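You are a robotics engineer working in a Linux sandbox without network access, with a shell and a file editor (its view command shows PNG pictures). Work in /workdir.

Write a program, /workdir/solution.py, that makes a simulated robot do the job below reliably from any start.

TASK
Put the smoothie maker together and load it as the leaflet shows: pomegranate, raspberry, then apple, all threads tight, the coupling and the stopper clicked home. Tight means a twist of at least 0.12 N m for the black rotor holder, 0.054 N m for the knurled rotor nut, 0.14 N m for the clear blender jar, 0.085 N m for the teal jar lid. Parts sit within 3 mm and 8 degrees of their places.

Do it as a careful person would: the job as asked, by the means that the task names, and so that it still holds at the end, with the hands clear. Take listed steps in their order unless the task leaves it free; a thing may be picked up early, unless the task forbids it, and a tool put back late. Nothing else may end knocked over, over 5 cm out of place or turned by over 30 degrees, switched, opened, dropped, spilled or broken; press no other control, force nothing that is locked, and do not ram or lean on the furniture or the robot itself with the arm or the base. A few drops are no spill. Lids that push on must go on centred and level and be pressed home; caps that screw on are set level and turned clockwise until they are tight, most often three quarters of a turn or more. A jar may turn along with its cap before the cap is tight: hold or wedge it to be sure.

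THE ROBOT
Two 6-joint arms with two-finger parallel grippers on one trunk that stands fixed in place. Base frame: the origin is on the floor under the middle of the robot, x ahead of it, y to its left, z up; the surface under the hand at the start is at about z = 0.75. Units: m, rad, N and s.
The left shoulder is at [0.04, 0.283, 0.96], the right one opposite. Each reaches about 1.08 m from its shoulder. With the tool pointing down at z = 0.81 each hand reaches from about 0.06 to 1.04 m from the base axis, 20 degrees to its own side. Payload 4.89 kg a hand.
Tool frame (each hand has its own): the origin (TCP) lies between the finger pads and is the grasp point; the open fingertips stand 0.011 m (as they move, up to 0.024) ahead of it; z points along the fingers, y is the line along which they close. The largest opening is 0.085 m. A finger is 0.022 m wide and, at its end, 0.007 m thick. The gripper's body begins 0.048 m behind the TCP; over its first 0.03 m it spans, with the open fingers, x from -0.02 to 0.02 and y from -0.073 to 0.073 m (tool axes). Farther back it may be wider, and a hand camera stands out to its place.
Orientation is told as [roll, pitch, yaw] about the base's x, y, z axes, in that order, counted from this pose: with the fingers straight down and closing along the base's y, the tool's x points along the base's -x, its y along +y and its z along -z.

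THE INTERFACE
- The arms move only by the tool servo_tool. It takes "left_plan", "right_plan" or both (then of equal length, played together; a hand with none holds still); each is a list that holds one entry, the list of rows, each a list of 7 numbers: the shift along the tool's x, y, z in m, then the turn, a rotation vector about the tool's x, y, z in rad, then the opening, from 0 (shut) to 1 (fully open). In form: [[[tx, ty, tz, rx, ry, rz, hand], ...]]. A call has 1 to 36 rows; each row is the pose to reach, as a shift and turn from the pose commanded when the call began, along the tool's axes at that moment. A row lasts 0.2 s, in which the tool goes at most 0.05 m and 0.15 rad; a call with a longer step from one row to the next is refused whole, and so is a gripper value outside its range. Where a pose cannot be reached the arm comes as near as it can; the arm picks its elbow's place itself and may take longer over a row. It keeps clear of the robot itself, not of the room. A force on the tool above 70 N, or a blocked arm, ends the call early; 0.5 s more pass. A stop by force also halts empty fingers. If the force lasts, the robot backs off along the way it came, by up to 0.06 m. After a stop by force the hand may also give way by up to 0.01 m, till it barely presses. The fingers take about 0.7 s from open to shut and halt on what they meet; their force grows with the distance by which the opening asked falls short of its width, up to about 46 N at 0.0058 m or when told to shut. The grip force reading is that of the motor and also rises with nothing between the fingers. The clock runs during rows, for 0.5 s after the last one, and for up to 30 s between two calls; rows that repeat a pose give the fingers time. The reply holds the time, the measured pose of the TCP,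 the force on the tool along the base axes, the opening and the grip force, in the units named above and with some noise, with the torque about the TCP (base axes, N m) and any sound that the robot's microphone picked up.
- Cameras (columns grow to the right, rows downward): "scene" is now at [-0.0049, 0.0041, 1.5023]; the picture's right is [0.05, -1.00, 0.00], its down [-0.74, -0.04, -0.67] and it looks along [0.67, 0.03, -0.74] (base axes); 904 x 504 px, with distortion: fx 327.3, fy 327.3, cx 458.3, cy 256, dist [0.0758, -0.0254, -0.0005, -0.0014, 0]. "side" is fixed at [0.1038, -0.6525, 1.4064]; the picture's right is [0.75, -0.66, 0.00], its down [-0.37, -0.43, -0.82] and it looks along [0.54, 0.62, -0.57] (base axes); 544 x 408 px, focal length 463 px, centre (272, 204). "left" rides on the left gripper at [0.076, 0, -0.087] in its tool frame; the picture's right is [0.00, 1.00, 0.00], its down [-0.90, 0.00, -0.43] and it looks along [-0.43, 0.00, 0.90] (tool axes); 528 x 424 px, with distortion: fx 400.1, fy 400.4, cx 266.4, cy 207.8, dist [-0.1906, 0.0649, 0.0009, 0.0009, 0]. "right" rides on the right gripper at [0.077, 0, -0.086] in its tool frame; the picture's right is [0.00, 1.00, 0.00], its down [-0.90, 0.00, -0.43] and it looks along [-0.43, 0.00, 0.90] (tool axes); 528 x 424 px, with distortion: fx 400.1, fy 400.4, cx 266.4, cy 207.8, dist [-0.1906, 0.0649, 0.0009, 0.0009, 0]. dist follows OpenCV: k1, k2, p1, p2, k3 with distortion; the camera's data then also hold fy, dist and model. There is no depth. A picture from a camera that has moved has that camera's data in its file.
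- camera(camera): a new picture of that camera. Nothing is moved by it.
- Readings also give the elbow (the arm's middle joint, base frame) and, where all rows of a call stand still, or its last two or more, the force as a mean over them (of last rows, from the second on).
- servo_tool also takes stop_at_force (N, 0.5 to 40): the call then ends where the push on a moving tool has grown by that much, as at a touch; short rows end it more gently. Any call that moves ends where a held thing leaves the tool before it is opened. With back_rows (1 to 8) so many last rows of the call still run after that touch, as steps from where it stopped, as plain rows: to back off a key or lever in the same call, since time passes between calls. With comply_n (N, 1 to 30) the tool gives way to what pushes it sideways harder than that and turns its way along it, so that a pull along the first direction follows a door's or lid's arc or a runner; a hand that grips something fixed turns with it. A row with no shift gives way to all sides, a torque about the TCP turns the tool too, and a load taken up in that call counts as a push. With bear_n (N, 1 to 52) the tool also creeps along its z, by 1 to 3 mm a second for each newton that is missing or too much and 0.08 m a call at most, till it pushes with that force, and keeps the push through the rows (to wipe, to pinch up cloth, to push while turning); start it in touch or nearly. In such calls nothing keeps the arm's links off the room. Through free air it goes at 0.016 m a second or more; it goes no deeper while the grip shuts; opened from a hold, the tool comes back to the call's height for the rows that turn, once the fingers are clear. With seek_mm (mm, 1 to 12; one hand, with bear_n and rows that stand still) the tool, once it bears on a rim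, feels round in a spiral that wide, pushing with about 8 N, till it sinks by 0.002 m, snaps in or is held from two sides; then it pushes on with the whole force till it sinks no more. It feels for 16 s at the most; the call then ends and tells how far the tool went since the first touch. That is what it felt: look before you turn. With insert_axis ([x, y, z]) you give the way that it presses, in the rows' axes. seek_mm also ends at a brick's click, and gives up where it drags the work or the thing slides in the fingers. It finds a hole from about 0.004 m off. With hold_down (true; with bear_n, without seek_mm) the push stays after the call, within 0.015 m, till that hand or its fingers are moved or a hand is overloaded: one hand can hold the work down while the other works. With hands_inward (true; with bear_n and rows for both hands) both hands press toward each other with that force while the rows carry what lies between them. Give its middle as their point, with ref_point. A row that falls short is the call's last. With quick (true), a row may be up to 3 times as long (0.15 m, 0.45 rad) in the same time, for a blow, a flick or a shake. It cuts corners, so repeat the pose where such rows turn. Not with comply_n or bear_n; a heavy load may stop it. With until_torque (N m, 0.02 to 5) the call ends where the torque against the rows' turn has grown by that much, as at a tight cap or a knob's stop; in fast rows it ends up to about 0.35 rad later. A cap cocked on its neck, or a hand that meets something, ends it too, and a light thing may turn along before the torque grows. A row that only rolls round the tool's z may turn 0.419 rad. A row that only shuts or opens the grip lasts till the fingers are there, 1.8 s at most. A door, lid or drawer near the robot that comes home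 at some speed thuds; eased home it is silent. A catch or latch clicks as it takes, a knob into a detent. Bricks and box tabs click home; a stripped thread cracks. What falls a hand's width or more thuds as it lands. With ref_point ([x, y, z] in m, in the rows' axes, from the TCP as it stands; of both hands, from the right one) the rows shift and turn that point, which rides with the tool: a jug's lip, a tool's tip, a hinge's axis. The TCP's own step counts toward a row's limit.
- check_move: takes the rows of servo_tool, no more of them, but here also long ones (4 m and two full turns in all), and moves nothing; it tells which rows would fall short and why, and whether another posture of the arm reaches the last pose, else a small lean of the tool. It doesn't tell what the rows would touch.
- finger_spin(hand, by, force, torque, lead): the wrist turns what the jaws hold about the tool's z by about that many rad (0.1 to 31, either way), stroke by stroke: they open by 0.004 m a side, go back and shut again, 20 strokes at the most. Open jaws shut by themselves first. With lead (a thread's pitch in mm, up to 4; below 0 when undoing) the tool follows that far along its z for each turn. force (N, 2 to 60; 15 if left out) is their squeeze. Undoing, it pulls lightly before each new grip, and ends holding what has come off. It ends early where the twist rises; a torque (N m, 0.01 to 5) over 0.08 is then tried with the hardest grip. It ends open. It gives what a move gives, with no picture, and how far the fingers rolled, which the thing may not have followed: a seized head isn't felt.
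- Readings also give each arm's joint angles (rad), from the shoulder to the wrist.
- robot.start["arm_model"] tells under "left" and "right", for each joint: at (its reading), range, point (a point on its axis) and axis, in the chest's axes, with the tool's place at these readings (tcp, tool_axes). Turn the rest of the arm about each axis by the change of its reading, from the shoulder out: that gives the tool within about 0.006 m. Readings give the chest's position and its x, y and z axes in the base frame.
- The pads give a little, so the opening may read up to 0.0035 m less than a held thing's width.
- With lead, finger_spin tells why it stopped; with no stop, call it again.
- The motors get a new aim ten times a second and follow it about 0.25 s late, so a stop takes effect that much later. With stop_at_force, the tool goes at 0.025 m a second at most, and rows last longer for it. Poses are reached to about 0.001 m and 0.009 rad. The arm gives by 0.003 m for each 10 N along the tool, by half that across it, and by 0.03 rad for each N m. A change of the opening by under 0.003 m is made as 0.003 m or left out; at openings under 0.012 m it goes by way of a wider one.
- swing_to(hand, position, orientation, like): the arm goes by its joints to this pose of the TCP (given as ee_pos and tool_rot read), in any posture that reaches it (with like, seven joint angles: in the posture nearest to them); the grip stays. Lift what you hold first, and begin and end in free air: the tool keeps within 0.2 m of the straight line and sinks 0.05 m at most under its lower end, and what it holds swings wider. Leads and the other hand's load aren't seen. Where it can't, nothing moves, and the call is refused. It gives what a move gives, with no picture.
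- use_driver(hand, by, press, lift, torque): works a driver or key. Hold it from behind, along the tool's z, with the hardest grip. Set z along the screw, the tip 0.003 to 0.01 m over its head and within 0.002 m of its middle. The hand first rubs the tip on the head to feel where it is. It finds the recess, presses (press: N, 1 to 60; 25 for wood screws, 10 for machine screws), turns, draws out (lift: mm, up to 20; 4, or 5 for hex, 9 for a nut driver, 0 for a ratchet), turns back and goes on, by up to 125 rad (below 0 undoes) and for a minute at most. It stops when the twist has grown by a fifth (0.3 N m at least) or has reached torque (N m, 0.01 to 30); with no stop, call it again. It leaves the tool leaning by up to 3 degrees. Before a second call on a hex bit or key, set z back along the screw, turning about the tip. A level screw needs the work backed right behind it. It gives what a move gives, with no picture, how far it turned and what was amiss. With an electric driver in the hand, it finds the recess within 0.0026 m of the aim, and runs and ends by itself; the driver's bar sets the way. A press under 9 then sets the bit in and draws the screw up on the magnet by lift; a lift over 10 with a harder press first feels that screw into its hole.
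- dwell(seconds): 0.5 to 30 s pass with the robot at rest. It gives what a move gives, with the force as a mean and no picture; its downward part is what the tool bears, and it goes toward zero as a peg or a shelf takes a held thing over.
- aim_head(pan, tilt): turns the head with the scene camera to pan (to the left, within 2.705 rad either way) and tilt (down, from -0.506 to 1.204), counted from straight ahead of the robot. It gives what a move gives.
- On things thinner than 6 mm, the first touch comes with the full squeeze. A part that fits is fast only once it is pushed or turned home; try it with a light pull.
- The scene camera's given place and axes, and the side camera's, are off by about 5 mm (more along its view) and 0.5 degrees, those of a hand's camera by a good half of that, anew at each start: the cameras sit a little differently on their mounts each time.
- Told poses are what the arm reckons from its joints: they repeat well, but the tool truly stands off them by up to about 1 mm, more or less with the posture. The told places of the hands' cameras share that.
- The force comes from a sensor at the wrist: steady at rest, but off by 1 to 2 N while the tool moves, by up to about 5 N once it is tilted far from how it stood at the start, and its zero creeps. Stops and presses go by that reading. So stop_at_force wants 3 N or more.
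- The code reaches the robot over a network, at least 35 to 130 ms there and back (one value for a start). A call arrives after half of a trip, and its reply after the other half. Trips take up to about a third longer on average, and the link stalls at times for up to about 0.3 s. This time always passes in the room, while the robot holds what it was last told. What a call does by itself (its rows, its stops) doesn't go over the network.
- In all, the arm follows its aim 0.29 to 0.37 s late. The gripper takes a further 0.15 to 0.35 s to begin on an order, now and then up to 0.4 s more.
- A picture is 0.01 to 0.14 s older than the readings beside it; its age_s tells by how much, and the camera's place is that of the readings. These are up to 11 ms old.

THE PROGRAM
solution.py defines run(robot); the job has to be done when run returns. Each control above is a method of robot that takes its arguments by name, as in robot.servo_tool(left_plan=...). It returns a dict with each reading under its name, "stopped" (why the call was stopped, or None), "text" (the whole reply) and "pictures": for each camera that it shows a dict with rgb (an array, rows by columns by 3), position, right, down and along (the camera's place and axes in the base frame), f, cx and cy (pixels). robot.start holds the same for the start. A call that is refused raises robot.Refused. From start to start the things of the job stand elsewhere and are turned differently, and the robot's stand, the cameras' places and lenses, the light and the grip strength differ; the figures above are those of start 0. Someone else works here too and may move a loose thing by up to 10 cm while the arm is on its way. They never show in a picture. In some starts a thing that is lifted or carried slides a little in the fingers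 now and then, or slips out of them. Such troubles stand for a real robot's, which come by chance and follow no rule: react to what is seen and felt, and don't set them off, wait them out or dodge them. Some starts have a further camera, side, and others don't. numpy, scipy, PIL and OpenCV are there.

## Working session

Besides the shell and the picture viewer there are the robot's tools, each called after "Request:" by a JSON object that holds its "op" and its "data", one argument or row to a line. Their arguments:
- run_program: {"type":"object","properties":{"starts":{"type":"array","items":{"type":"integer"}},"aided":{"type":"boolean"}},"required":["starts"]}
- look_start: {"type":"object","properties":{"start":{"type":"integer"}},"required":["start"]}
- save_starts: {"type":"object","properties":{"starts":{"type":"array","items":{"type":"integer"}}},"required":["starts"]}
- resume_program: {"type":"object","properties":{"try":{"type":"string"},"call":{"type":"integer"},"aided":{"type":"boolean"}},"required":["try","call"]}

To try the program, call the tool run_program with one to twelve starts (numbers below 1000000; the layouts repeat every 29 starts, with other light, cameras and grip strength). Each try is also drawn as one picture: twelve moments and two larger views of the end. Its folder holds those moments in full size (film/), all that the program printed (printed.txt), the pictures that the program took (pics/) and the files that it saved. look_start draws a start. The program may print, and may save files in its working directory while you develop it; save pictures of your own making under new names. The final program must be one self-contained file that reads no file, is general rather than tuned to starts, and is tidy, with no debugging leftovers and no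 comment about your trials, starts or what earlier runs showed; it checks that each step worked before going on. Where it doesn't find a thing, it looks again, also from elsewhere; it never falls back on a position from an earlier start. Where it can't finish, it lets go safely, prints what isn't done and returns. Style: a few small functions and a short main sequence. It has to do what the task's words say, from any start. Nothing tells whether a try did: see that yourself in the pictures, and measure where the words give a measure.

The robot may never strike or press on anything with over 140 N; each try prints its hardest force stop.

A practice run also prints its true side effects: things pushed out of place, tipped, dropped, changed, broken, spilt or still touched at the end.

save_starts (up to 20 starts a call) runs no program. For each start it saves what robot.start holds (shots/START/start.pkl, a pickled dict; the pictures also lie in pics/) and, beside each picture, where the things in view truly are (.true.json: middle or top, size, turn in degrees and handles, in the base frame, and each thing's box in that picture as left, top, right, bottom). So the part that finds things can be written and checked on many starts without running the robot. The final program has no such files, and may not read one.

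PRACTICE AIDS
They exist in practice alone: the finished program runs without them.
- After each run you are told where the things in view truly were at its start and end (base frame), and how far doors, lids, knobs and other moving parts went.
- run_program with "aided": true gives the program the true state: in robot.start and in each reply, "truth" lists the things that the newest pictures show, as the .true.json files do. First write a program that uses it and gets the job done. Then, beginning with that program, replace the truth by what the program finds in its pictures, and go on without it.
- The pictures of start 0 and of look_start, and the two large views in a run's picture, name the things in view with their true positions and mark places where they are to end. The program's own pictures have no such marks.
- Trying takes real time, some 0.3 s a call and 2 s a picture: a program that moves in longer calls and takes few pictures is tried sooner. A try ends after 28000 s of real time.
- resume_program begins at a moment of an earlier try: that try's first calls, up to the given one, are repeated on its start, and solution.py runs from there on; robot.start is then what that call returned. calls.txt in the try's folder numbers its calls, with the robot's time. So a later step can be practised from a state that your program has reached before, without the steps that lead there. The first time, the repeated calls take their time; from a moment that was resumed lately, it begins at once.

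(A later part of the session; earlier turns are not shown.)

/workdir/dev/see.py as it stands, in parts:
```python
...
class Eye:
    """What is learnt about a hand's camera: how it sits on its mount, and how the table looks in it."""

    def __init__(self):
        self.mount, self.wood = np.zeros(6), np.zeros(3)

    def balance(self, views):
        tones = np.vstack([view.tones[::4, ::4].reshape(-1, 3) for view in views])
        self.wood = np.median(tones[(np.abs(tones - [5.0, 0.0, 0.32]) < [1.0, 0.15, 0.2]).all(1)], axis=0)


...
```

Request:
{"op": "run_program", "data": {
  "starts": [312,313,314,315,316,317,318,319,320,321,322,323]
}}

```text
start 312: the program ran to its end; ended at 2282 s after 1304 calls; force stops 0; side effects: none; picture: runs/081_start312/film.png
truly, at the start (base frame, m): white motor base middle [0.645, 0.136, 0.788], turned -83.0 degrees; pink sealing ring middle [0.798, 0.292, 0.768], turned -99.0 degrees; steel rotor middle [0.888, 0.278, 0.771], turned -99.0 degrees; frozen pomegranate puck middle [0.869, -0.209, 0.767], turned 171.0 degrees; frozen raspberry puck middle [0.603, -0.07, 0.763], turned 100.0 degrees; frozen apple puck middle [0.737, -0.118, 0.77], turned -101.0 degrees; orange drive coupling middle [0.791, -0.039, 0.757], turned -153.0 degrees; black rotor holder middle [0.883, 0.004, 0.777], turned -176.0 degrees; knurled rotor nut middle [0.796, 0.131, 0.756], turned 94.0 degrees; clear blender jar middle [0.896, 0.133, 0.779], turned 41.0 degrees; teal jar lid middle [0.642, 0.308, 0.76], turned 61.0 degrees; white stopper middle [0.634, -0.152, 0.759], turned -101.0 degrees; red bottle cap middle [0.68, -0.295, 0.758], turned -90.0 degrees; pink bottle cap middle [0.68, -0.365, 0.758], turned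 -90.0 degrees; pink bottle cap middle [0.745, -0.295, 0.758], turned -90.0 degrees; yellow bottle cap middle [0.745, -0.365, 0.758], turned -90.0 degrees
truly, at the end (base frame, m): white motor base middle [0.646, 0.136, 0.788], turned -83.0 degrees; pink sealing ring middle [0.646, 0.136, 0.843], turned -61.0 degrees; steel rotor middle [0.646, 0.136, 0.859], turned -97.0 degrees; frozen pomegranate puck middle [0.645, 0.133, 0.89], turned -22.0 degrees; frozen raspberry puck middle [0.648, 0.134, 0.916], turned 174.0 degrees; frozen apple puck middle [0.648, 0.134, 0.942], turned -28.0 degrees; orange drive coupling middle [0.646, 0.136, 0.823], turned -68.0 degrees; black rotor holder middle [0.646, 0.136, 0.844], turned -152.0 degrees; knurled rotor nut middle [0.646, 0.136, 0.871], turned 150.0 degrees; clear blender jar middle [0.646, 0.136, 0.906], turned 111.0 degrees; teal jar lid middle [0.646, 0.136, 0.97], turned 24.0 degrees; white stopper middle [0.646, 0.136, 0.983], turned -20.0 degrees
Trouble: the holder has slid in the fingers
Trouble: the holder has slid in the fingers
Trouble: the ring has slid in the fingers
Trouble: the right hand was stopped: stopped in row 5 (right hand): the held thing left the tool; the commanded pose is now the measured one
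Trouble: the pomegranate has slid in the fingers
The smoothie maker is put together and loaded.

start 313: the program ran to its end; ended at 2011 s after 1141 calls; force stops 0; side effects: none; picture: runs/081_start313/film.png
truly, at the start (base frame, m): white motor base middle [0.806, -0.001, 0.788], turned -70.0 degrees; pink sealing ring middle [0.83, 0.249, 0.768], turned -91.0 degrees; steel rotor middle [0.921, 0.247, 0.771], turned -91.0 degrees; frozen pomegranate puck middle [0.684, 0.083, 0.763], turned 94.0 degrees; frozen raspberry puck middle [0.929, -0.005, 0.763], turned 100.0 degrees; frozen apple puck middle [0.655, -0.138, 0.763], turned -105.0 degrees; orange drive coupling middle [0.911, 0.112, 0.757], turned -20.0 degrees; black rotor holder middle [0.832, 0.129, 0.777], turned -45.0 degrees; knurled rotor nut middle [0.823, -0.246, 0.756], turned -92.0 degrees; clear blender jar middle [1.07, 0.251, 0.779], turned 60.0 degrees; teal jar lid middle [0.648, 0.267, 0.76], turned -122.0 degrees; white stopper middle [0.74, 0.142, 0.759], turned 104.0 degrees; red bottle cap middle [0.73, -0.295, 0.758], turned -90.0 degrees; small drying board middle [0.873, 0.248, 0.76], turned -91.0 degrees; pink bottle cap middle [0.73, -0.365, 0.758], turned -90.0 degrees
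truly, at the end (base frame, m): white motor base middle [0.797, 0.007, 0.788], turned -73.0 degrees; pink sealing ring middle [0.797, 0.007, 0.843], turned 14.0 degrees; steel rotor middle [0.797, 0.007, 0.859], turned -20.0 degrees; frozen pomegranate puck middle [0.799, 0.007, 0.889], turned -167.0 degrees; frozen raspberry puck middle [0.796, 0.007, 0.915], turned -149.0 degrees; frozen apple puck middle [0.796, 0.006, 0.941], turned -18.0 degrees; orange drive coupling middle [0.797, 0.007, 0.823], turned 76.0 degrees; black rotor holder middle [0.797, 0.007, 0.844], turned -175.0 degrees; knurled rotor nut middle [0.797, 0.007, 0.871], turned -38.0 degrees; clear blender jar middle [0.797, 0.007, 0.906], turned 88.0 degrees; teal jar lid middle [0.797, 0.007, 0.97], turned -171.0 degrees; white stopper middle [0.797, 0.007, 0.983], turned 157.0 degrees
Trouble: the right hand was stopped: stopped in row 7 (right hand): the held thing left the tool; the commanded pose is now the measured one
Trouble: the pomegranate has slid in the fingers
The smoothie maker is put together and loaded.

start 314: the program ran to its end; ended at 1715 s after 926 calls; force stops 0; side effects: none; picture: runs/081_start314/film.png
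truly, at the start (base frame, m): white motor base middle [0.82, -0.009, 0.788], turned -95.0 degrees; pink sealing ring middle [0.767, 0.221, 0.768], turned -103.0 degrees; steel rotor middle [0.855, 0.2, 0.771], turned -103.0 degrees; frozen pomegranate puck middle [0.592, -0.106, 0.763], turned -113.0 degrees; frozen raspberry puck middle [0.848, 0.11, 0.763], turned -88.0 degrees; frozen apple puck middle [0.649, -0.021, 0.763], turned -99.0 degrees; orange drive coupling middle [0.969, 0.231, 0.757], turned 153.0 degrees; black rotor holder middle [0.967, 0.297, 0.777], turned -14.0 degrees; knurled rotor nut middle [0.723, -0.005, 0.756], turned -29.0 degrees; clear blender jar middle [0.635, 0.233, 0.779], turned 95.0 degrees; teal jar lid middle [0.653, 0.089, 0.76], turned 169.0 degrees; white stopper middle [0.713, -0.063, 0.759], turned -90.0 degrees; small drying board middle [0.809, 0.211, 0.76], turned -103.0 degrees; red bottle cap middle [0.68, -0.295, 0.758], turned -90.0 degrees; pink bottle cap middle [0.745, -0.295, 0.758], turned -90.0 degrees; long white plate middle [0.8, -0.13, 0.753], turned -90.0 degrees
truly, at the end (base frame, m): white motor base middle [0.801, -0.02, 0.788], turned -94.0 degrees; pink sealing ring middle [0.801, -0.02, 0.843], turned -74.0 degrees; steel rotor middle [0.802, -0.021, 0.859], turned 28.0 degrees; frozen pomegranate puck middle [0.801, -0.021, 0.89], turned -53.0 degrees; frozen raspberry puck middle [0.803, -0.018, 0.915], turned -54.0 degrees; frozen apple puck middle [0.803, -0.019, 0.941], turned -36.0 degrees; orange drive coupling middle [0.801, -0.02, 0.823], turned -157.0 degrees; black rotor holder middle [0.801, -0.02, 0.844], turned 171.0 degrees; knurled rotor nut middle [0.801, -0.02, 0.871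], turned 49.0 degrees; clear blender jar middle [0.801, -0.02, 0.906], turned 77.0 degrees; teal jar lid middle [0.801, -0.02, 0.97], turned 123.0 degrees; white stopper middle [0.801, -0.02, 0.983], turned 47.0 degrees
The smoothie maker is put together and loaded.

start 315: the program ran to its end; ended at 2563 s after 1272 calls; force stops 0; side effects: none; picture: runs/081_start315/film.png
truly, at the start (base frame, m): white motor base middle [0.649, -0.06, 0.788], turned -105.0 degrees; pink sealing ring middle [0.675, 0.186, 0.768], turned -104.0 degrees; steel rotor middle [0.764, 0.164, 0.771], turned -104.0 degrees; frozen pomegranate puck middle [0.772, -0.208, 0.77], turned -169.0 degrees; frozen raspberry puck middle [0.525, -0.287, 0.763], turned 100.0 degrees; frozen apple puck middle [0.778, 0.062, 0.763], turned 15.0 degrees; orange drive coupling middle [0.516, -0.056, 0.757], turned -139.0 degrees; black rotor holder middle [0.438, 0.058, 0.777], turned 106.0 degrees; knurled rotor nut middle [0.525, 0.034, 0.756], turned 35.0 degrees; clear blender jar middle [0.941, 0.142, 0.779], turned -134.0 degrees; teal jar lid middle [0.513, -0.144, 0.76], turned 72.0 degrees; white stopper middle [0.82, -0.117, 0.759], turned 37.0 degrees; red bottle cap middle [0.58, -0.395, 0.758], turned -90.0 degrees; small drying board middle [0.717, 0.175, 0.76], turned -104.0 degrees; pink bottle cap middle [0.645, -0.395, 0.758], turned -90.0 degrees; pomegranate shot bottle middle [0.72, -0.395, 0.79], turned -90.0 degrees
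truly, at the end (base frame, m): white motor base middle [0.649, -0.061, 0.788], turned -105.0 degrees; pink sealing ring middle [0.649, -0.061, 0.843], turned -72.0 degrees; steel rotor middle [0.649, -0.061, 0.859], turned -114.0 degrees; frozen pomegranate puck middle [0.649, -0.061, 0.899], turned 27.0 degrees; frozen raspberry puck middle [0.65, -0.061, 0.935], turned -158.0 degrees; frozen apple puck middle [0.65, -0.061, 0.961], turned 74.0 degrees; orange drive coupling middle [0.649, -0.061, 0.823], turned -86.0 degrees; black rotor holder middle [0.649, -0.061, 0.844], turned -14.0 degrees; knurled rotor nut middle [0.649, -0.061, 0.871], turned 87.0 degrees; clear blender jar middle [0.649, -0.061, 0.906], turned 5.0 degrees; teal jar lid middle [0.52, -0.14, 0.76], turned 173.0 degrees; white stopper middle [0.82, -0.117, 0.759], turned 37.0 degrees; black carrying handle middle [0.575, -0.67, 0.77], turned -90.0 degrees
Trouble: the ring has slid in the fingers
Trouble: the lid doesn't go in
Trouble: the lid doesn't go in
Trouble: the lid doesn't go in
Trouble: the lid doesn't go in
Trouble: the lid doesn't go in
Trouble: the lid doesn't go in
Not done: lid, stopper

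start 316: the program ran to its end; ended at 1516 s after 853 calls; force stops 0; side effects: none; picture: runs/081_start316/film.png
truly, at the start (base frame, m): white motor base middle [0.737, -0.083, 0.788], turned -85.0 degrees; pink sealing ring middle [0.852, 0.13, 0.768], turned -102.0 degrees; steel rotor middle [0.941, 0.111, 0.771], turned -102.0 degrees; frozen pomegranate puck middle [0.669, -0.379, 0.763], turned 65.0 degrees; frozen raspberry puck middle [0.761, -0.374, 0.763], turned 137.0 degrees; frozen apple puck middle [0.535, -0.217, 0.763], turned -4.0 degrees; orange drive coupling middle [0.625, -0.095, 0.757], turned 123.0 degrees; black rotor holder middle [0.674, 0.051, 0.777], turned -27.0 degrees; knurled rotor nut middle [0.836, 0.02, 0.756], turned 3.0 degrees; clear blender jar middle [0.874, -0.07, 0.779], turned 58.0 degrees; teal jar lid middle [0.709, 0.161, 0.76], turned 97.0 degrees; white stopper middle [0.875, -0.174, 0.759], turned -129.0 degrees; red bottle cap middle [0.68, -0.445, 0.758], turned -90.0 degrees; pink bottle cap middle [0.68, -0.515, 0.758], turned -90.0 degrees; pink bottle cap middle [0.745, -0.445, 0.758], turned -90.0 degrees; yellow bottle cap middle [0.745, -0.515, 0.758], turned -90.0 degrees
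truly, at the end (base frame, m): white motor base middle [0.739, -0.083, 0.788], turned -87.0 degrees; pink sealing ring middle [0.739, -0.083, 0.843], turned -120.0 degrees; steel rotor middle [0.74, -0.083, 0.859], turned 19.0 degrees; frozen pomegranate puck middle [0.742, -0.084, 0.89], turned 138.0 degrees; frozen raspberry puck middle [0.738, -0.084, 0.915], turned -125.0 degrees; frozen apple puck middle [0.742, -0.083, 0.941], turned 67.0 degrees; orange drive coupling middle [0.739, -0.083, 0.823], turned 122.0 degrees; black rotor holder middle [0.739, -0.083, 0.844], turned -145.0 degrees; knurled rotor nut middle [0.739, -0.083, 0.871], turned 40.0 degrees; clear blender jar middle [0.739, -0.083, 0.906], turned 88.0 degrees; teal jar lid middle [0.739, -0.083, 0.97], turned 47.0 degrees; white stopper middle [0.739, -0.083, 0.983], turned -53.0 degrees
The smoothie maker is put together and loaded.

start 317: the program ran to its end; ended at 1036 s after 568 calls; force stops 0; side effects: none; picture: runs/081_start317/film.png
truly, at the start (base frame, m): white motor base middle [0.676, -0.019, 0.788], turned 167.0 degrees; pink sealing ring middle [0.883, 0.134, 0.768], turned -108.0 degrees; steel rotor middle [0.97, 0.105, 0.771], turned -108.0 degrees; frozen pomegranate puck middle [0.916, -0.323, 0.763], turned -83.0 degrees; frozen raspberry puck middle [0.734, -0.313, 0.763], turned 61.0 degrees; frozen apple puck middle [0.709, -0.193, 0.77], turned 110.0 degrees; orange drive coupling middle [0.728, -0.123, 0.757], turned -159.0 degrees; black rotor holder middle [0.832, -0.054, 0.777], turned -93.0 degrees; knurled rotor nut middle [0.781, 0.215, 0.756], turned -172.0 degrees; clear blender jar middle [0.938, -0.061, 0.779],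 turned 83.0 degrees; teal jar lid middle [0.597, 0.13, 0.76], turned 14.0 degrees; white stopper middle [0.857, -0.336, 0.759], turned 179.0 degrees; red bottle cap middle [0.73, -0.395, 0.758], turned -90.0 degrees; pink bottle cap middle [0.73, -0.465, 0.758], turned -90.0 degrees; pink bottle cap middle [0.795, -0.395, 0.758], turned -90.0 degrees; yellow bottle cap middle [0.73, -0.535, 0.758], turned -90.0 degrees
truly, at the end (base frame, m): white motor base middle [0.676, -0.019, 0.788], turned 166.0 degrees; pink sealing ring middle [0.622, -0.16, 0.752], turned -151.0 degrees; steel rotor middle [0.641, -0.261, 0.755], turned -109.0 degrees; frozen pomegranate puck middle [0.916, -0.323, 0.763], turned -83.0 degrees; frozen raspberry puck middle [0.734, -0.313, 0.763], turned 61.0 degrees; frozen apple puck middle [0.62, -0.159, 0.763], turned 110.0 degrees; orange drive coupling middle [0.676, -0.019, 0.823], turned -91.0 degrees; black rotor holder middle [0.676, -0.019, 0.844], turned 162.0 degrees; knurled rotor nut middle [0.781, 0.215, 0.756], turned -172.0 degrees; clear blender jar middle [0.741, 0.119, 0.811], turned 178.0 degrees; teal jar lid middle [0.597, 0.13, 0.76], turned 14.0 degrees; white stopper middle [0.857, -0.336, 0.759], turned 179.0 degrees
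Trouble: the right hand was stopped: stopped in row 8 (right hand): the held thing left the tool; the commanded pose is now the measured one
Trouble: the right hand was stopped: stopped in row 9 (right hand): the held thing left the tool; the commanded pose is now the measured one
Trouble: the ring is not to be seen
Trouble: the ring is not to be seen
Trouble: the ring is not to be seen
Trouble: the ring is not to be seen
Not done: ring, rotor, nut, jar, pomegranate, raspberry, apple, lid, stopper

start 318: the program ran to its end; ended at 1551 s after 857 calls; force stops 0; side effects: none; picture: runs/081_start318/film.png
truly, at the start (base frame, m): white motor base middle [0.856, -0.047, 0.788], turned -35.0 degrees; pink sealing ring middle [0.8, 0.21, 0.768], turned -95.0 degrees; steel rotor middle [0.891, 0.203, 0.771], turned -95.0 degrees; frozen pomegranate puck middle [0.83, -0.279, 0.763], turned 25.0 degrees; frozen raspberry puck middle [0.651, -0.261, 0.763], turned -175.0 degrees; frozen apple puck middle [0.661, -0.176, 0.767], turned 77.0 degrees; orange drive coupling middle [0.606, -0.065, 0.757], turned -45.0 degrees; black rotor holder middle [0.67, 0.207, 0.777], turned -137.0 degrees; knurled rotor nut middle [0.619, -0.119, 0.756], turned 75.0 degrees; clear blender jar middle [0.657, 0.052, 0.779], turned -74.0 degrees; teal jar lid middle [0.827, 0.101, 0.76], turned -73.0 degrees; white stopper middle [0.72, -0.07, 0.759], turned 106.0 degrees; red bottle cap middle [0.68, -0.345, 0.758], turned -90.0 degrees; pink bottle cap middle [0.68, -0.415, 0.758], turned -90.0 degrees; pink bottle cap middle [0.745, -0.345, 0.758], turned -90.0 degrees; yellow bottle cap middle [0.745, -0.415, 0.758], turned -90.0 degrees
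truly, at the end (base frame, m): white motor base middle [0.82, -0.063, 0.788], turned -40.0 degrees; pink sealing ring middle [0.82, -0.062, 0.843], turned -62.0 degrees; steel rotor middle [0.82, -0.063, 0.859], turned -71.0 degrees; frozen pomegranate puck middle [0.821, -0.063, 0.89], turned 109.0 degrees; frozen raspberry puck middle [0.82, -0.063, 0.916], turned -88.0 degrees; frozen apple puck middle [0.822, -0.061, 0.941], turned 152.0 degrees; orange drive coupling middle [0.82, -0.063, 0.823], turned 1.0 degrees; black rotor holder middle [0.82, -0.063, 0.844], turned 82.0 degrees; knurled rotor nut middle [0.82, -0.063, 0.871], turned 133.0 degrees; clear blender jar middle [0.82, -0.063, 0.906], turned 42.0 degrees; teal jar lid middle [0.82, -0.063, 0.97], turned -119.0 degrees; white stopper middle [0.82, -0.063, 0.983], turned -90.0 degrees
The smoothie maker is put together and loaded.

start 319: the program ran to its end; ended at 1948 s after 1112 calls; force stops 0; side effects: none; picture: runs/081_start319/film.png
truly, at the start (base frame, m): white motor base middle [0.796, -0.031, 0.788], turned -14.0 degrees; pink sealing ring middle [0.774, 0.115, 0.768], turned -65.0 degrees; steel rotor middle [0.856, 0.154, 0.771], turned -65.0 degrees; frozen pomegranate puck middle [0.573, -0.286, 0.763], turned -83.0 degrees; frozen raspberry puck middle [0.577, -0.194, 0.763], turned 115.0 degrees; frozen apple puck middle [0.758, -0.325, 0.763], turned -37.0 degrees; orange drive coupling middle [0.603, 0.046, 0.757], turned 169.0 degrees; black rotor holder middle [0.567, -0.056, 0.777], turned -66.0 degrees; knurled rotor nut middle [0.7, -0.033, 0.756], turned 110.0 degrees; clear blender jar middle [0.545, 0.149, 0.779], turned -173.0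 degrees; teal jar lid middle [0.661, 0.112, 0.76], turned 171.0 degrees; white stopper middle [0.65, 0.036, 0.759], turned -17.0 degrees; long white plate middle [0.75, -0.23, 0.753], turned -90.0 degrees; small drying board middle [0.813, 0.134, 0.76], turned -65.0 degrees; pomegranate shot bottle middle [0.77, -0.395, 0.79], turned -90.0 degrees; pink bottle cap middle [0.695, -0.395, 0.758], turned -90.0 degrees
truly, at the end (base frame, m): white motor base middle [0.799, -0.034, 0.788], turned -15.0 degrees; pink sealing ring middle [0.798, -0.034, 0.843], turned 21.0 degrees; steel rotor middle [0.799, -0.033, 0.859], turned -151.0 degrees; frozen pomegranate puck middle [0.799, -0.035, 0.89], turned -1.0 degrees; frozen raspberry puck middle [0.8, -0.033, 0.915], turned -165.0 degrees; frozen apple puck middle [0.798, -0.035, 0.941], turned 39.0 degrees; orange drive coupling middle [0.799, -0.034, 0.823], turned -171.0 degrees; black rotor holder middle [0.799, -0.034, 0.844], turned 178.0 degrees; knurled rotor nut middle [0.799, -0.034, 0.871], turned -94.0 degrees; clear blender jar middle [0.799, -0.034, 0.906], turned 64.0 degrees; teal jar lid middle [0.799, -0.034, 0.97], turned 128.0 degrees; white stopper middle [0.799, -0.034, 0.983], turned 29.0 degrees
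Trouble: the right hand was stopped: stopped in row 3 (right hand): the held thing left the tool; the commanded pose is now the measured one
Trouble: the right hand was stopped: stopped in row 5 (right hand): the held thing left the tool; the commanded pose is now the measured one
Trouble: the jar has slid in the fingers
The smoothie maker is put together and loaded.

start 320: the program ran to its end; ended at 1650 s after 898 calls; force stops 0; side effects: none; picture: runs/081_start320/film.png
truly, at the start (base frame, m): white motor base middle [0.821, -0.027, 0.788], turned 82.0 degrees; pink sealing ring middle [0.797, 0.192, 0.768], turned -91.0 degrees; steel rotor middle [0.888, 0.191, 0.771], turned -91.0 degrees; frozen pomegranate puck middle [0.706, -0.284, 0.763], turned 20.0 degrees; frozen raspberry puck middle [0.705, 0.049, 0.763], turned -45.0 degrees; frozen apple puck middle [0.82, -0.136, 0.77], turned 101.0 degrees; orange drive coupling middle [0.96, 0.212, 0.757], turned 146.0 degrees; black rotor holder middle [0.812, 0.081, 0.777], turned -87.0 degrees; knurled rotor nut middle [0.712, -0.086, 0.756], turned -50.0 degrees; clear blender jar middle [0.611, 0.026, 0.779], turned 151.0 degrees; teal jar lid middle [0.702, 0.143, 0.76], turned -101.0 degrees; white stopper middle [0.573, 0.169, 0.759], turned 163.0 degrees; red bottle cap middle [0.68, -0.345, 0.758], turned -90.0 degrees; small drying board middle [0.84, 0.192, 0.76], turned -91.0 degrees; pink bottle cap middle [0.745, -0.345, 0.758], turned -90.0 degrees; pink bottle cap middle [0.68, -0.415, 0.758], turned -90.0 degrees
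truly, at the end (base frame, m): white motor base middle [0.808, -0.04, 0.788], turned 73.0 degrees; pink sealing ring middle [0.809, -0.04, 0.843], turned -126.0 degrees; steel rotor middle [0.808, -0.039, 0.859], turned -72.0 degrees; frozen pomegranate puck middle [0.808, -0.038, 0.89], turned 73.0 degrees; frozen raspberry puck middle [0.809, -0.04, 0.916], turned 17.0 degrees; frozen apple puck middle [0.807, -0.04, 0.942], turned 172.0 degrees; orange drive coupling middle [0.808, -0.04, 0.823], turned -134.0 degrees; black rotor holder middle [0.808, -0.04, 0.844], turned 149.0 degrees; knurled rotor nut middle [0.808, -0.04, 0.871], turned 75.0 degrees; clear blender jar middle [0.808, -0.04, 0.906], turned 57.0 degrees; teal jar lid middle [0.808, -0.04, 0.97], turned -153.0 degrees; white stopper middle [0.808, -0.04, 0.983], turned -149.0 degrees
The smoothie maker is put together and loaded.

start 321: the program ran to its end; ended at 1565 s after 896 calls; force stops 0; side effects: none; picture: runs/081_start321/film.png
truly, at the start (base frame, m): white motor base middle [0.831, -0.039, 0.788], turned -3.0 degrees; pink sealing ring middle [0.807, 0.236, 0.768], turned -101.0 degrees; steel rotor middle [0.897, 0.218, 0.771], turned -101.0 degrees; frozen pomegranate puck middle [0.6, -0.2, 0.763], turned -94.0 degrees; frozen raspberry puck middle [0.874, -0.26, 0.77], turned 104.0 degrees; frozen apple puck middle [0.885, 0.119, 0.763], turned 126.0 degrees; orange drive coupling middle [0.584, 0.007, 0.757], turned -179.0 degrees; black rotor holder middle [0.586, 0.232, 0.777], turned 103.0 degrees; knurled rotor nut middle [0.709, -0.046, 0.756], turned -34.0 degrees; clear blender jar middle [0.692, 0.095, 0.779], turned 150.0 degrees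; teal jar lid middle [0.573, 0.11, 0.76], turned -99.0 degrees; white stopper middle [0.666, -0.061, 0.759], turned 89.0 degrees; red bottle cap middle [0.68, -0.345, 0.758], turned -90.0 degrees; pink bottle cap middle [0.745, -0.345, 0.758], turned -90.0 degrees; pink bottle cap middle [0.68, -0.415, 0.758], turned -90.0 degrees; pomegranate shot bottle middle [0.82, -0.345, 0.79], turned -90.0 degrees
truly, at the end (base frame, m): white motor base middle [0.817, -0.052, 0.788], turned -6.0 degrees; pink sealing ring middle [0.818, -0.052, 0.843], turned -43.0 degrees; steel rotor middle [0.818, -0.052, 0.859], turned -71.0 degrees; frozen pomegranate puck middle [0.815, -0.053, 0.89], turned -32.0 degrees; frozen raspberry puck middle [0.815, -0.05, 0.916], turned -104.0 degrees; frozen apple puck middle [0.815, -0.052, 0.941], turned 149.0 degrees; orange drive coupling middle [0.817, -0.052, 0.823], turned -129.0 degrees; black rotor holder middle [0.817, -0.052, 0.844], turned -49.0 degrees; knurled rotor nut middle [0.817, -0.052, 0.871], turned 114.0 degrees; clear blender jar middle [0.817, -0.052, 0.906], turned 26.0 degrees; teal jar lid middle [0.817, -0.052, 0.97], turned -150.0 degrees; white stopper middle [0.817, -0.052, 0.983], turned 155.0 degrees
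The smoothie maker is put together and loaded.

start 322: the program ran to its end; ended at 1615 s after 876 calls; force stops 0; side effects: none; picture: runs/081_start322/film.png
truly, at the start (base frame, m): white motor base middle [0.767, -0.001, 0.788], turned -91.0 degrees; pink sealing ring middle [0.815, 0.224, 0.768], turned -99.0 degrees; steel rotor middle [0.905, 0.21, 0.771], turned -99.0 degrees; frozen pomegranate puck middle [0.903, -0.232, 0.763], turned 11.0 degrees; frozen raspberry puck middle [0.599, -0.038, 0.763], turned -103.0 degrees; frozen apple puck middle [0.754, -0.153, 0.77], turned -109.0 degrees; orange drive coupling middle [0.735, 0.198, 0.757], turned -37.0 degrees; black rotor holder middle [0.527, 0.159, 0.777], turned -57.0 degrees; knurled rotor nut middle [0.857, 0.135, 0.756], turned 39.0 degrees; clear blender jar middle [0.907, 0.035, 0.779], turned -94.0 degrees; teal jar lid middle [0.642, 0.104, 0.76], turned -128.0 degrees; white stopper middle [0.767, 0.12, 0.759], turned 159.0 degrees; red bottle cap middle [0.68, -0.295, 0.758], turned -90.0 degrees; small drying board middle [0.857, 0.217, 0.76], turned -99.0 degrees; pink bottle cap middle [0.68, -0.365, 0.758], turned -90.0 degrees; pink bottle cap middle [0.745, -0.295, 0.758], turned -90.0 degrees
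truly, at the end (base frame, m): white motor base middle [0.765, -0.001, 0.788], turned -91.0 degrees; pink sealing ring middle [0.765, 0.0, 0.843], turned -98.0 degrees; steel rotor middle [0.765, -0.001, 0.859], turned -13.0 degrees; frozen pomegranate puck middle [0.765, 0.002, 0.89], turned 94.0 degrees; frozen raspberry puck middle [0.764, -0.003, 0.916], turned -39.0 degrees; frozen apple puck middle [0.766, -0.001, 0.941], turned -28.0 degrees; orange drive coupling middle [0.765, -0.001, 0.823], turned 75.0 degrees; black rotor holder middle [0.765, -0.001, 0.844], turned 177.0 degrees; knurled rotor nut middle [0.765, -0.001, 0.871], turned 86.0 degrees; clear blender jar middle [0.765, -0.001, 0.906], turned 4.0 degrees; teal jar lid middle [0.765, -0.001, 0.97], turned -162.0 degrees; white stopper middle [0.765, -0.001, 0.983], turned -14.0 degrees
The smoothie maker is put together and loaded.

start 323: the program ran to its end; ended at 1489 s after 859 calls; force stops 0; side effects: none; picture: runs/081_start323/film.png
truly, at the start (base frame, m): white motor base middle [0.841, 0.054, 0.788], turned -91.0 degrees; pink sealing ring middle [0.821, 0.327, 0.768], turned -106.0 degrees; steel rotor middle [0.909, 0.302, 0.771], turned -106.0 degrees; frozen pomegranate puck middle [0.831, -0.158, 0.763], turned -149.0 degrees; frozen raspberry puck middle [0.928, -0.157, 0.763], turned 10.0 degrees; frozen apple puck middle [0.626, 0.036, 0.763], turned 106.0 degrees; orange drive coupling middle [0.738, 0.037, 0.757], turned 87.0 degrees; black rotor holder middle [0.92, 0.178, 0.777], turned -96.0 degrees; knurled rotor nut middle [0.678, 0.113, 0.756], turned 8.0 degrees; clear blender jar middle [0.965, 0.054, 0.779], turned -110.0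 degrees; teal jar lid middle [0.671, 0.213, 0.76], turned -75.0 degrees; white stopper middle [0.839, 0.151, 0.759], turned -133.0 degrees; red bottle cap middle [0.73, -0.245, 0.758], turned -90.0 degrees; pink bottle cap middle [0.73, -0.315, 0.758], turned -90.0 degrees; pink bottle cap middle [0.795, -0.245, 0.758], turned -90.0 degrees; yellow bottle cap middle [0.73, -0.385, 0.758], turned -90.0 degrees
truly, at the end (base frame, m): white motor base middle [0.823, 0.059, 0.788], turned -91.0 degrees; pink sealing ring middle [0.823, 0.059, 0.843], turned -25.0 degrees; steel rotor middle [0.823, 0.059, 0.859], turned -101.0 degrees; frozen pomegranate puck middle [0.822, 0.062, 0.89], turned -59.0 degrees; frozen raspberry puck middle [0.82, 0.06, 0.915], turned 94.0 degrees; frozen apple puck middle [0.825, 0.059, 0.941], turned 178.0 degrees; orange drive coupling middle [0.823, 0.059, 0.823], turned -160.0 degrees; black rotor holder middle [0.823, 0.059, 0.844], turned 143.0 degrees; knurled rotor nut middle [0.823, 0.059, 0.871], turned 63.0 degrees; clear blender jar middle [0.823, 0.059, 0.906], turned 74.0 degrees; teal jar lid middle [0.823, 0.059, 0.97], turned -104.0 degrees; white stopper middle [0.823, 0.059, 0.983], turned 91.0 degrees
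The smoothie maker is put together and loaded.
```

```bash
cd /workdir; cat dev/t29.py; ls runs/081_start315 runs/081_start315/pics | head -20; ls runs/081_start315/pics | wc -l; sed -n 1,5p runs/081_start315/calls.txt; cat crop.py mont.py
```

```text
# show the last close pictures before each fresh survey of a final-build run
import sys,glob,os,subprocess
d='/workdir/runs/'+sys.argv[1]
L=[f for f in sorted(glob.glob(d+'/pics/*.png'),key=lambda f:int(os.path.basename(f).split('_')[0])) if not os.path.basename(f).startswith('000')]
N=[int(os.path.basename(f).split('_')[0]) for f in L]
out=[]; i=22
while i<len(L)-21:
    s=[os.path.basename(f).split('_')[1][0] for f in L[i:i+22]]
    if s==['l']*11+['r']*11 and N[i+21]-N[i]<60: out+=L[i-4:i]+L[i+22:i+24]; print('survey at',N[i]); i+=22
    else: i+=1
subprocess.run(['python3','/workdir/mont.py',sys.argv[2],'6','0.55',*out])
runs/081_start315:
calls.txt
film
film.png
pics
printed.txt
solution.py

runs/081_start315/pics:
000_left.json
000_left.png
000_right.json
000_right.png
000_scene.json
000_scene.png
000_side.json
000_side.png
010_left.json
010_left.png
013_left.json
506
1 1.6 s servo_tool
2 2.8 s servo_tool
3 7.2 s servo_tool
4 8.1 s servo_tool
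5 9.3 s servo_tool
import sys,glob,os,json,cv2,numpy as np
# crop.py half scale cols RUN_START:p[@x,y] ...
half,scale,cols=int(sys.argv[1]),float(sys.argv[2]),int(sys.argv[3]); T=[]
for a in sys.argv[4:]:
    r,p=a.split(':'); x,y=264,200
    if '@' in p: p,c=p.split('@'); x,y=map(int,c.split(','))
    d=glob.glob(f'runs/{r.split("_")[0]}_start{r.split("_")[1]}')[0]
    L=[f for f in sorted(glob.glob(d+'/pics/*.png'),key=lambda f:int(os.path.basename(f).split('_')[0])) if not os.path.basename(f).startswith('000')]
    im=cv2.getRectSubPix(cv2.imread(L[int(p)-1]),(2*half,2*half),(x,y)); im=cv2.resize(im,None,fx=scale,fy=scale,interpolation=cv2.INTER_CUBIC)
    cv2.putText(im,a,(2,12),0,0.4,(0,255,255),1); T.append(im)
T+=[T[0]*0]*(-len(T)%cols)
cv2.imwrite('v/a.png',np.vstack([np.hstack(T[i:i+cols]) for i in range(0,len(T),cols)]))
import cv2,numpy as np,sys,os
# mont.py out cols scale files...
out=sys.argv[1]; cols=int(sys.argv[2]); sc=float(sys.argv[3]); fs=sys.argv[4:]
ims=[]
for f in fs:
    im=cv2.imread(f); im=cv2.resize(im,None,fx=sc,fy=sc,interpolation=cv2.INTER_CUBIC if sc>=1 else cv2.INTER_AREA)
    cv2.putText(im,os.path.basename(f)[:-4],(5,15),0,0.5,(0,255,255),1); ims.append(im)
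H=max(i.shape[0] for i in ims); W=max(i.shape[1] for i in ims)
ims=[cv2.copyMakeBorder(i,0,H-i.shape[0],0,W-i.shape[1],0) for i in ims]
while len(ims)%cols: ims.append(ims[0]*0)
cv2.imwrite(out,np.vstack([np.hstack(ims[i:i+cols]) for i in range(0,len(ims),cols)]))
```

View /workdir/runs/081_start315/film.png

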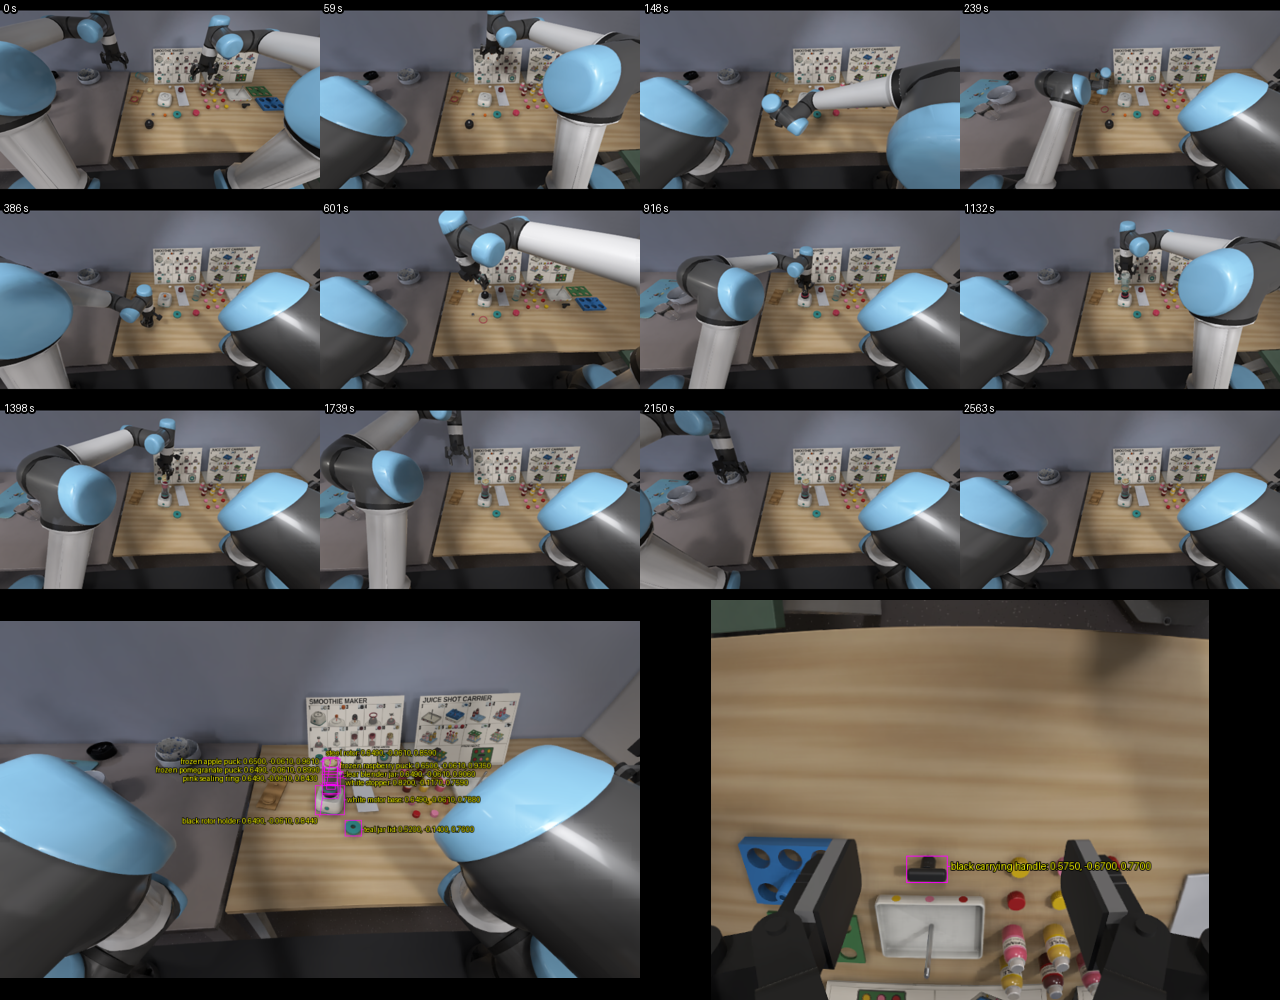

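```bash
cd /workdir; awk '$2>1130 && $2<1400' runs/081_start315/calls.txt | grep camera | tr '\n' ';' | sed 's/ s camera//g'; echo; ls runs/081_start315/pics/*.png | sed 's/.*\///' | sort -n | awk -F_ '$1>640 && $1<800' | tr '\n' ' '
```

```text
576 1130.5;643 1250.0;647 1255.2;651 1262.7;656 1270.4;658 1272.2;677 1297.1;680 1303.6;684 1308.6;688 1316.1;693 1323.8;695 1325.7;714 1350.3;722 1372.4;726 1377.4;730 1384.9;735 1392.2;737 1394.0;
696_right.png 700_right.png 705_right.png 710_right.png 712_right.png 731_right.png 734_right.png 738_right.png 742_right.png 747_right.png 749_right.png 769_right.png 777_left.png 781_left.png 785_left.png 790_left.png 792_left.png 
```

```bash
cd /workdir; P=runs/081_start315/pics; ls $P/*.png | sed 's/.*\///' | sort -n | awk -F_ '$1>590 && $1<700' | tr '\n' ' '; python3 mont.py v/a.png 4 0.75 $(ls $P/*.png | awk -F/ '{split($NF,a,"_"); if (a[1]+0>=696 && a[1]+0<=770) print}'); sed -n '658,678p' runs/081_start315/calls.txt | tr '\n' ';'
```

```text
612_right.png 616_right.png 620_right.png 625_right.png 627_right.png 696_right.png 658 1272.2 s camera;659 1273.7 s servo_tool;660 1275.0 s servo_tool;661 1276.4 s servo_tool;662 1278.0 s servo_tool;663 1279.0 s servo_tool;664 1280.0 s servo_tool;665 1280.9 s servo_tool;666 1281.9 s servo_tool;667 1282.9 s servo_tool;668 1283.9 s servo_tool;669 1286.4 s servo_tool;670 1288.8 s servo_tool;671 1290.2 s servo_tool;672 1291.6 s servo_tool;673 1292.6 s servo_tool;674 1294.4 s servo_tool;675 1295.4 s servo_tool;676 1296.9 s servo_tool;677 1297.1 s camera;678 1300.9 s servo_tool;
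```

View /workdir/v/a.png

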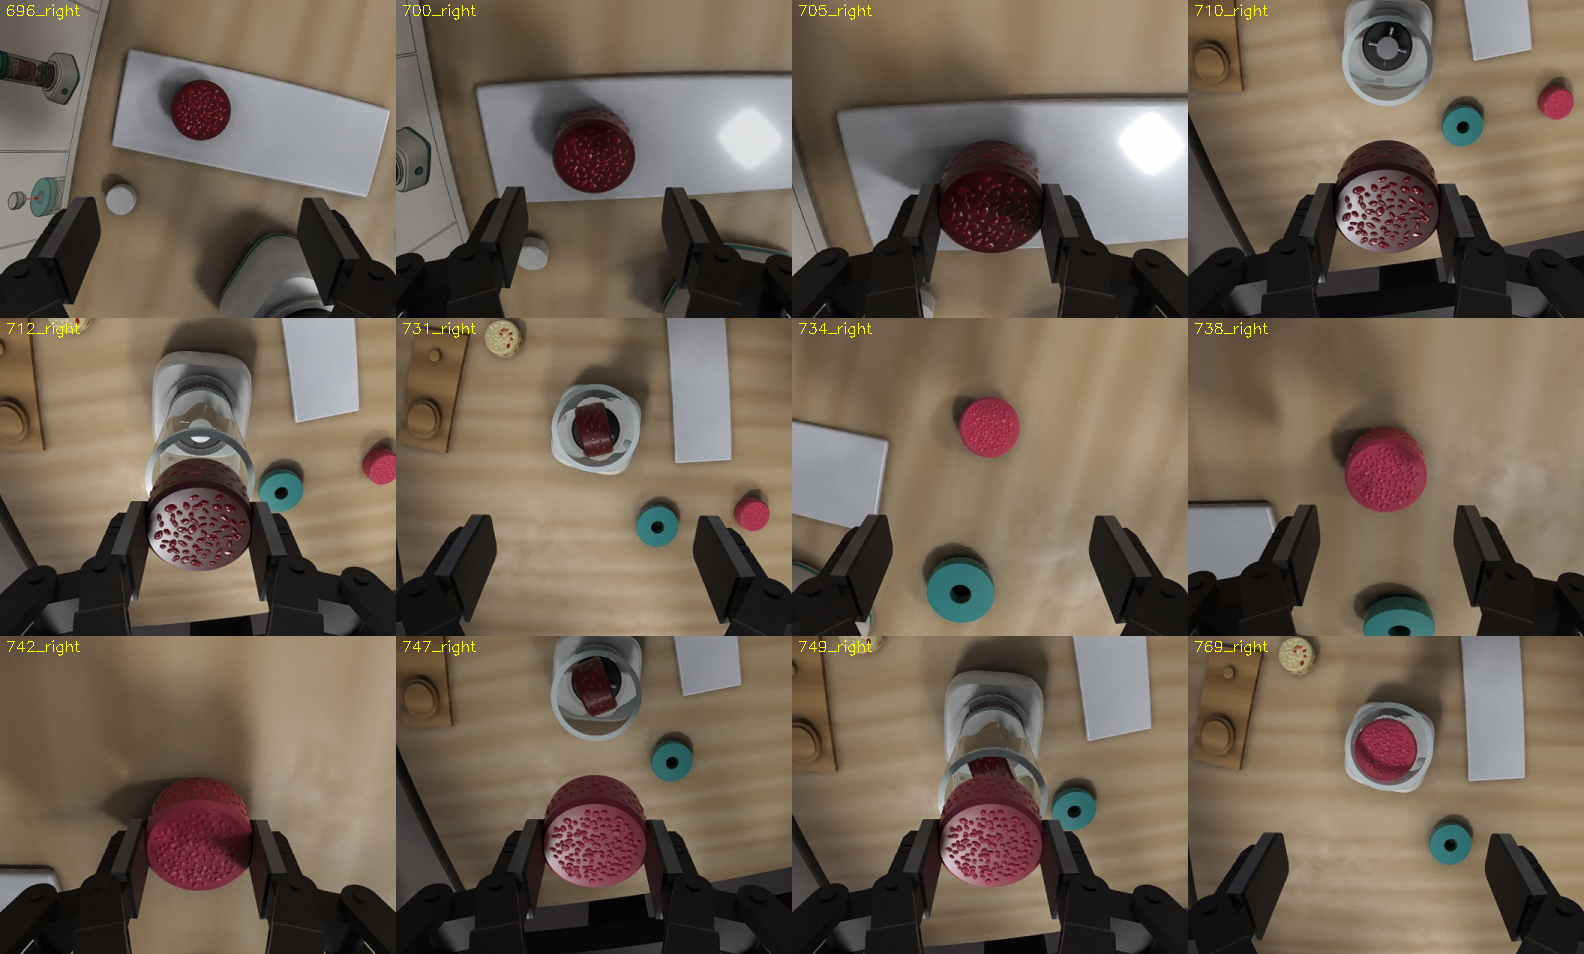

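```bash
cd /workdir; P=runs/081_start317/pics; ls $P/*.png | sed 's/.*\///; s/.png//; s/_left/l/; s/_right/r/' | sort -n | awk -F_ '$1+0>60 && $1+0<460' | tr '\n' ' '; python3 dev/t29.py 081_start317 v/a.png
```

```text
061l 065l 073r 076r 080r 090l 095l 099l 113l 117l 122l 138r 142r 147r 164l 169l 174l 178l 183l 199r 203r 207r 213r 215r 242r 246r 250r 255r 257r 305r 310r 314r 328l 330l 332l 335l 337l 339l 341l 343l 345l 347l 349l 354r 356r 358r 360r 362r 364r 366r 368r 370r 373r 375r 379r 383r 388r 400l 402l 404l 407l 409l 412l 414l 416l 418l 420l 422l 426r 428r 430r 432r 434r 437r 439r 441r 443r 445r 447r 456l 458l survey at 328
survey at 400
survey at 456
survey at 511
survey at 566
```

View /workdir/v/a.png

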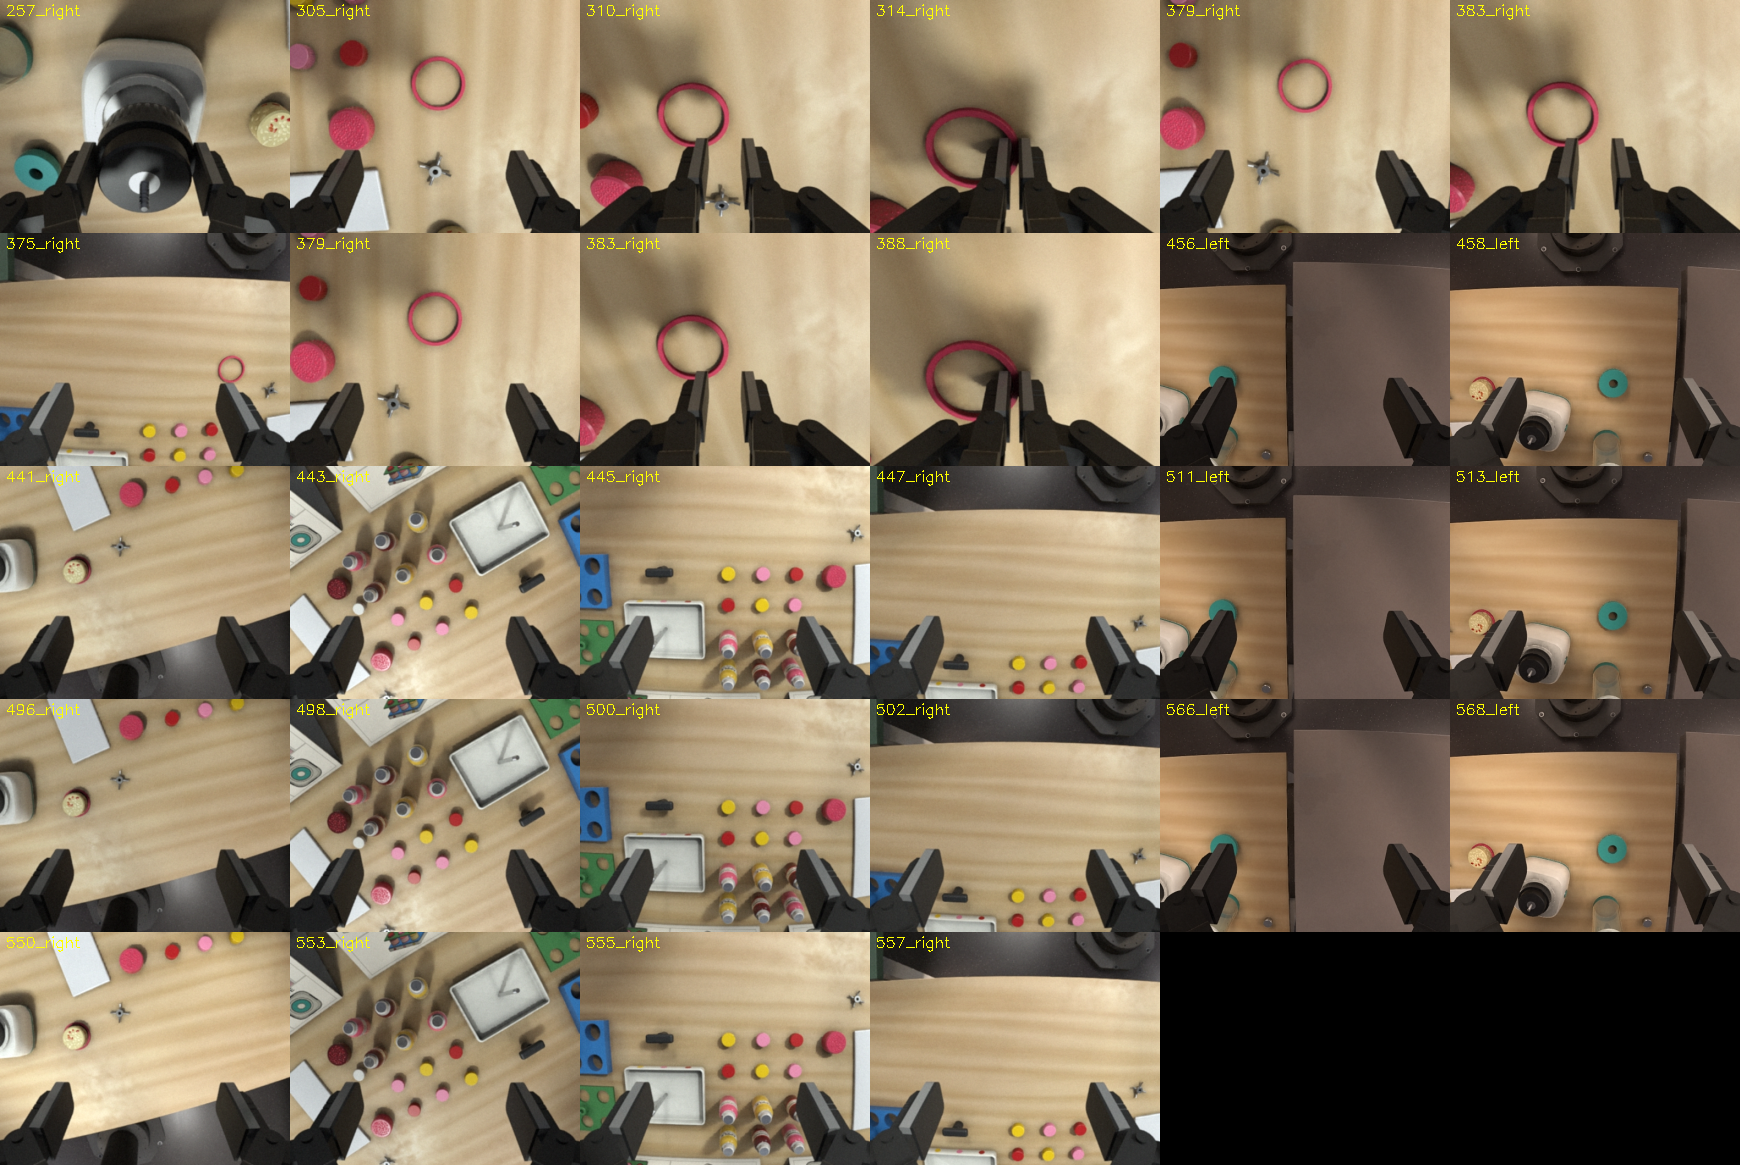

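```bash
cd /workdir; cat dev/t24.py | head -40; cat > solution.py <<'E'
import numpy as np
def show(tag, r):
    print(tag, r["t"], r["right_ee_pos"], r["right_tool_rot"], "F", r["right_ft_force"], "T", r["right_wrist_torque"], "w", r["right_gripper_width"], r["right_finger_force"], r["text"].partition("heard:")[2][:80])
def puck(robot):
    r = robot.camera(camera="right")
    print([(t["name"][7:11], t["centre"], t["tilt"]) for t in r["truth"] if "pomegranate puck" in t["name"] or "blender jar" in t["name"]])
def run(robot):
    show("start", robot.start); puck(robot)
    show("rest", robot.servo_tool(right_plan=[[[0, 0, 0, 0, 0, 0, 0]] * 3]))
    show("open", robot.servo_tool(right_plan=[[[0, 0, 0, 0, 0, 0, 0.057 / 0.085]]])); puck(robot)
    robot.servo_tool(right_plan=[[[0, 0, -0.02 * k, 0, 0, 0, 0.057 / 0.085] for k in (1, 2, 3)]]); puck(robot)
E
```

```text
# colour statistics of board and rotor over all runs
import sys; sys.path.insert(0,'/workdir/dev')
import builtins; builtins.note=lambda *a:None; builtins.err=builtins.tilt=builtins.mm=lambda *a:""
from ld import *
import data
def first(d,n=16):
    fs=sorted((f for f in data.glob.glob(f'/workdir/runs/{d}/pics/*.png') if not f.split('/')[-1].startswith('000') and ('_left' in f or '_right' in f)),key=lambda f:int(f.split('/')[-1].split('_')[0]))[:n]
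    E={'left':Eye(),'right':Eye()}; V=[View(x,E[x['side']]) for x in map(data.load,fs)]
    for e in E.values(): e.balance([v for v in V if v.eye is e])
    return E,V
RUNS={}
for d in sorted(data.glob.glob('/workdir/runs/*')):
    d=d.split('/')[-1]
    if int(d[:3]) in (27,54,59,60,61) or int(d[:3])>=65: RUNS.setdefault(int(d.split('start')[1]),d)
if __name__=='__main__':
  for s,d in sorted(RUNS.items()):
    T=data.truth(s); E,V=first(d); a,b=(np.array(T[k]['centre']) for k in ('ring','rotor')); u=unit((b-a)*[1,1,0]); w=np.cross(UP,u)
    pts=np.array([np.append((b+u*i+w*j)[:2],.757) for i in (-.025,.025) for j in (-.025,.025)])
    o=[]
    for side,e in E.items():
        t=[np.median([v.tones[int(y),int(x)] for x,y in v.project(pts)],0)-e.wood for v in V if v.eye is e and v.shows(v.project(pts),3).all()]
        if t: o.append('%s %s wood %s'%(side[0],np.median(t,0).round(2),e.wood.round(2)))
    print(s,o[0] if o else '')
```

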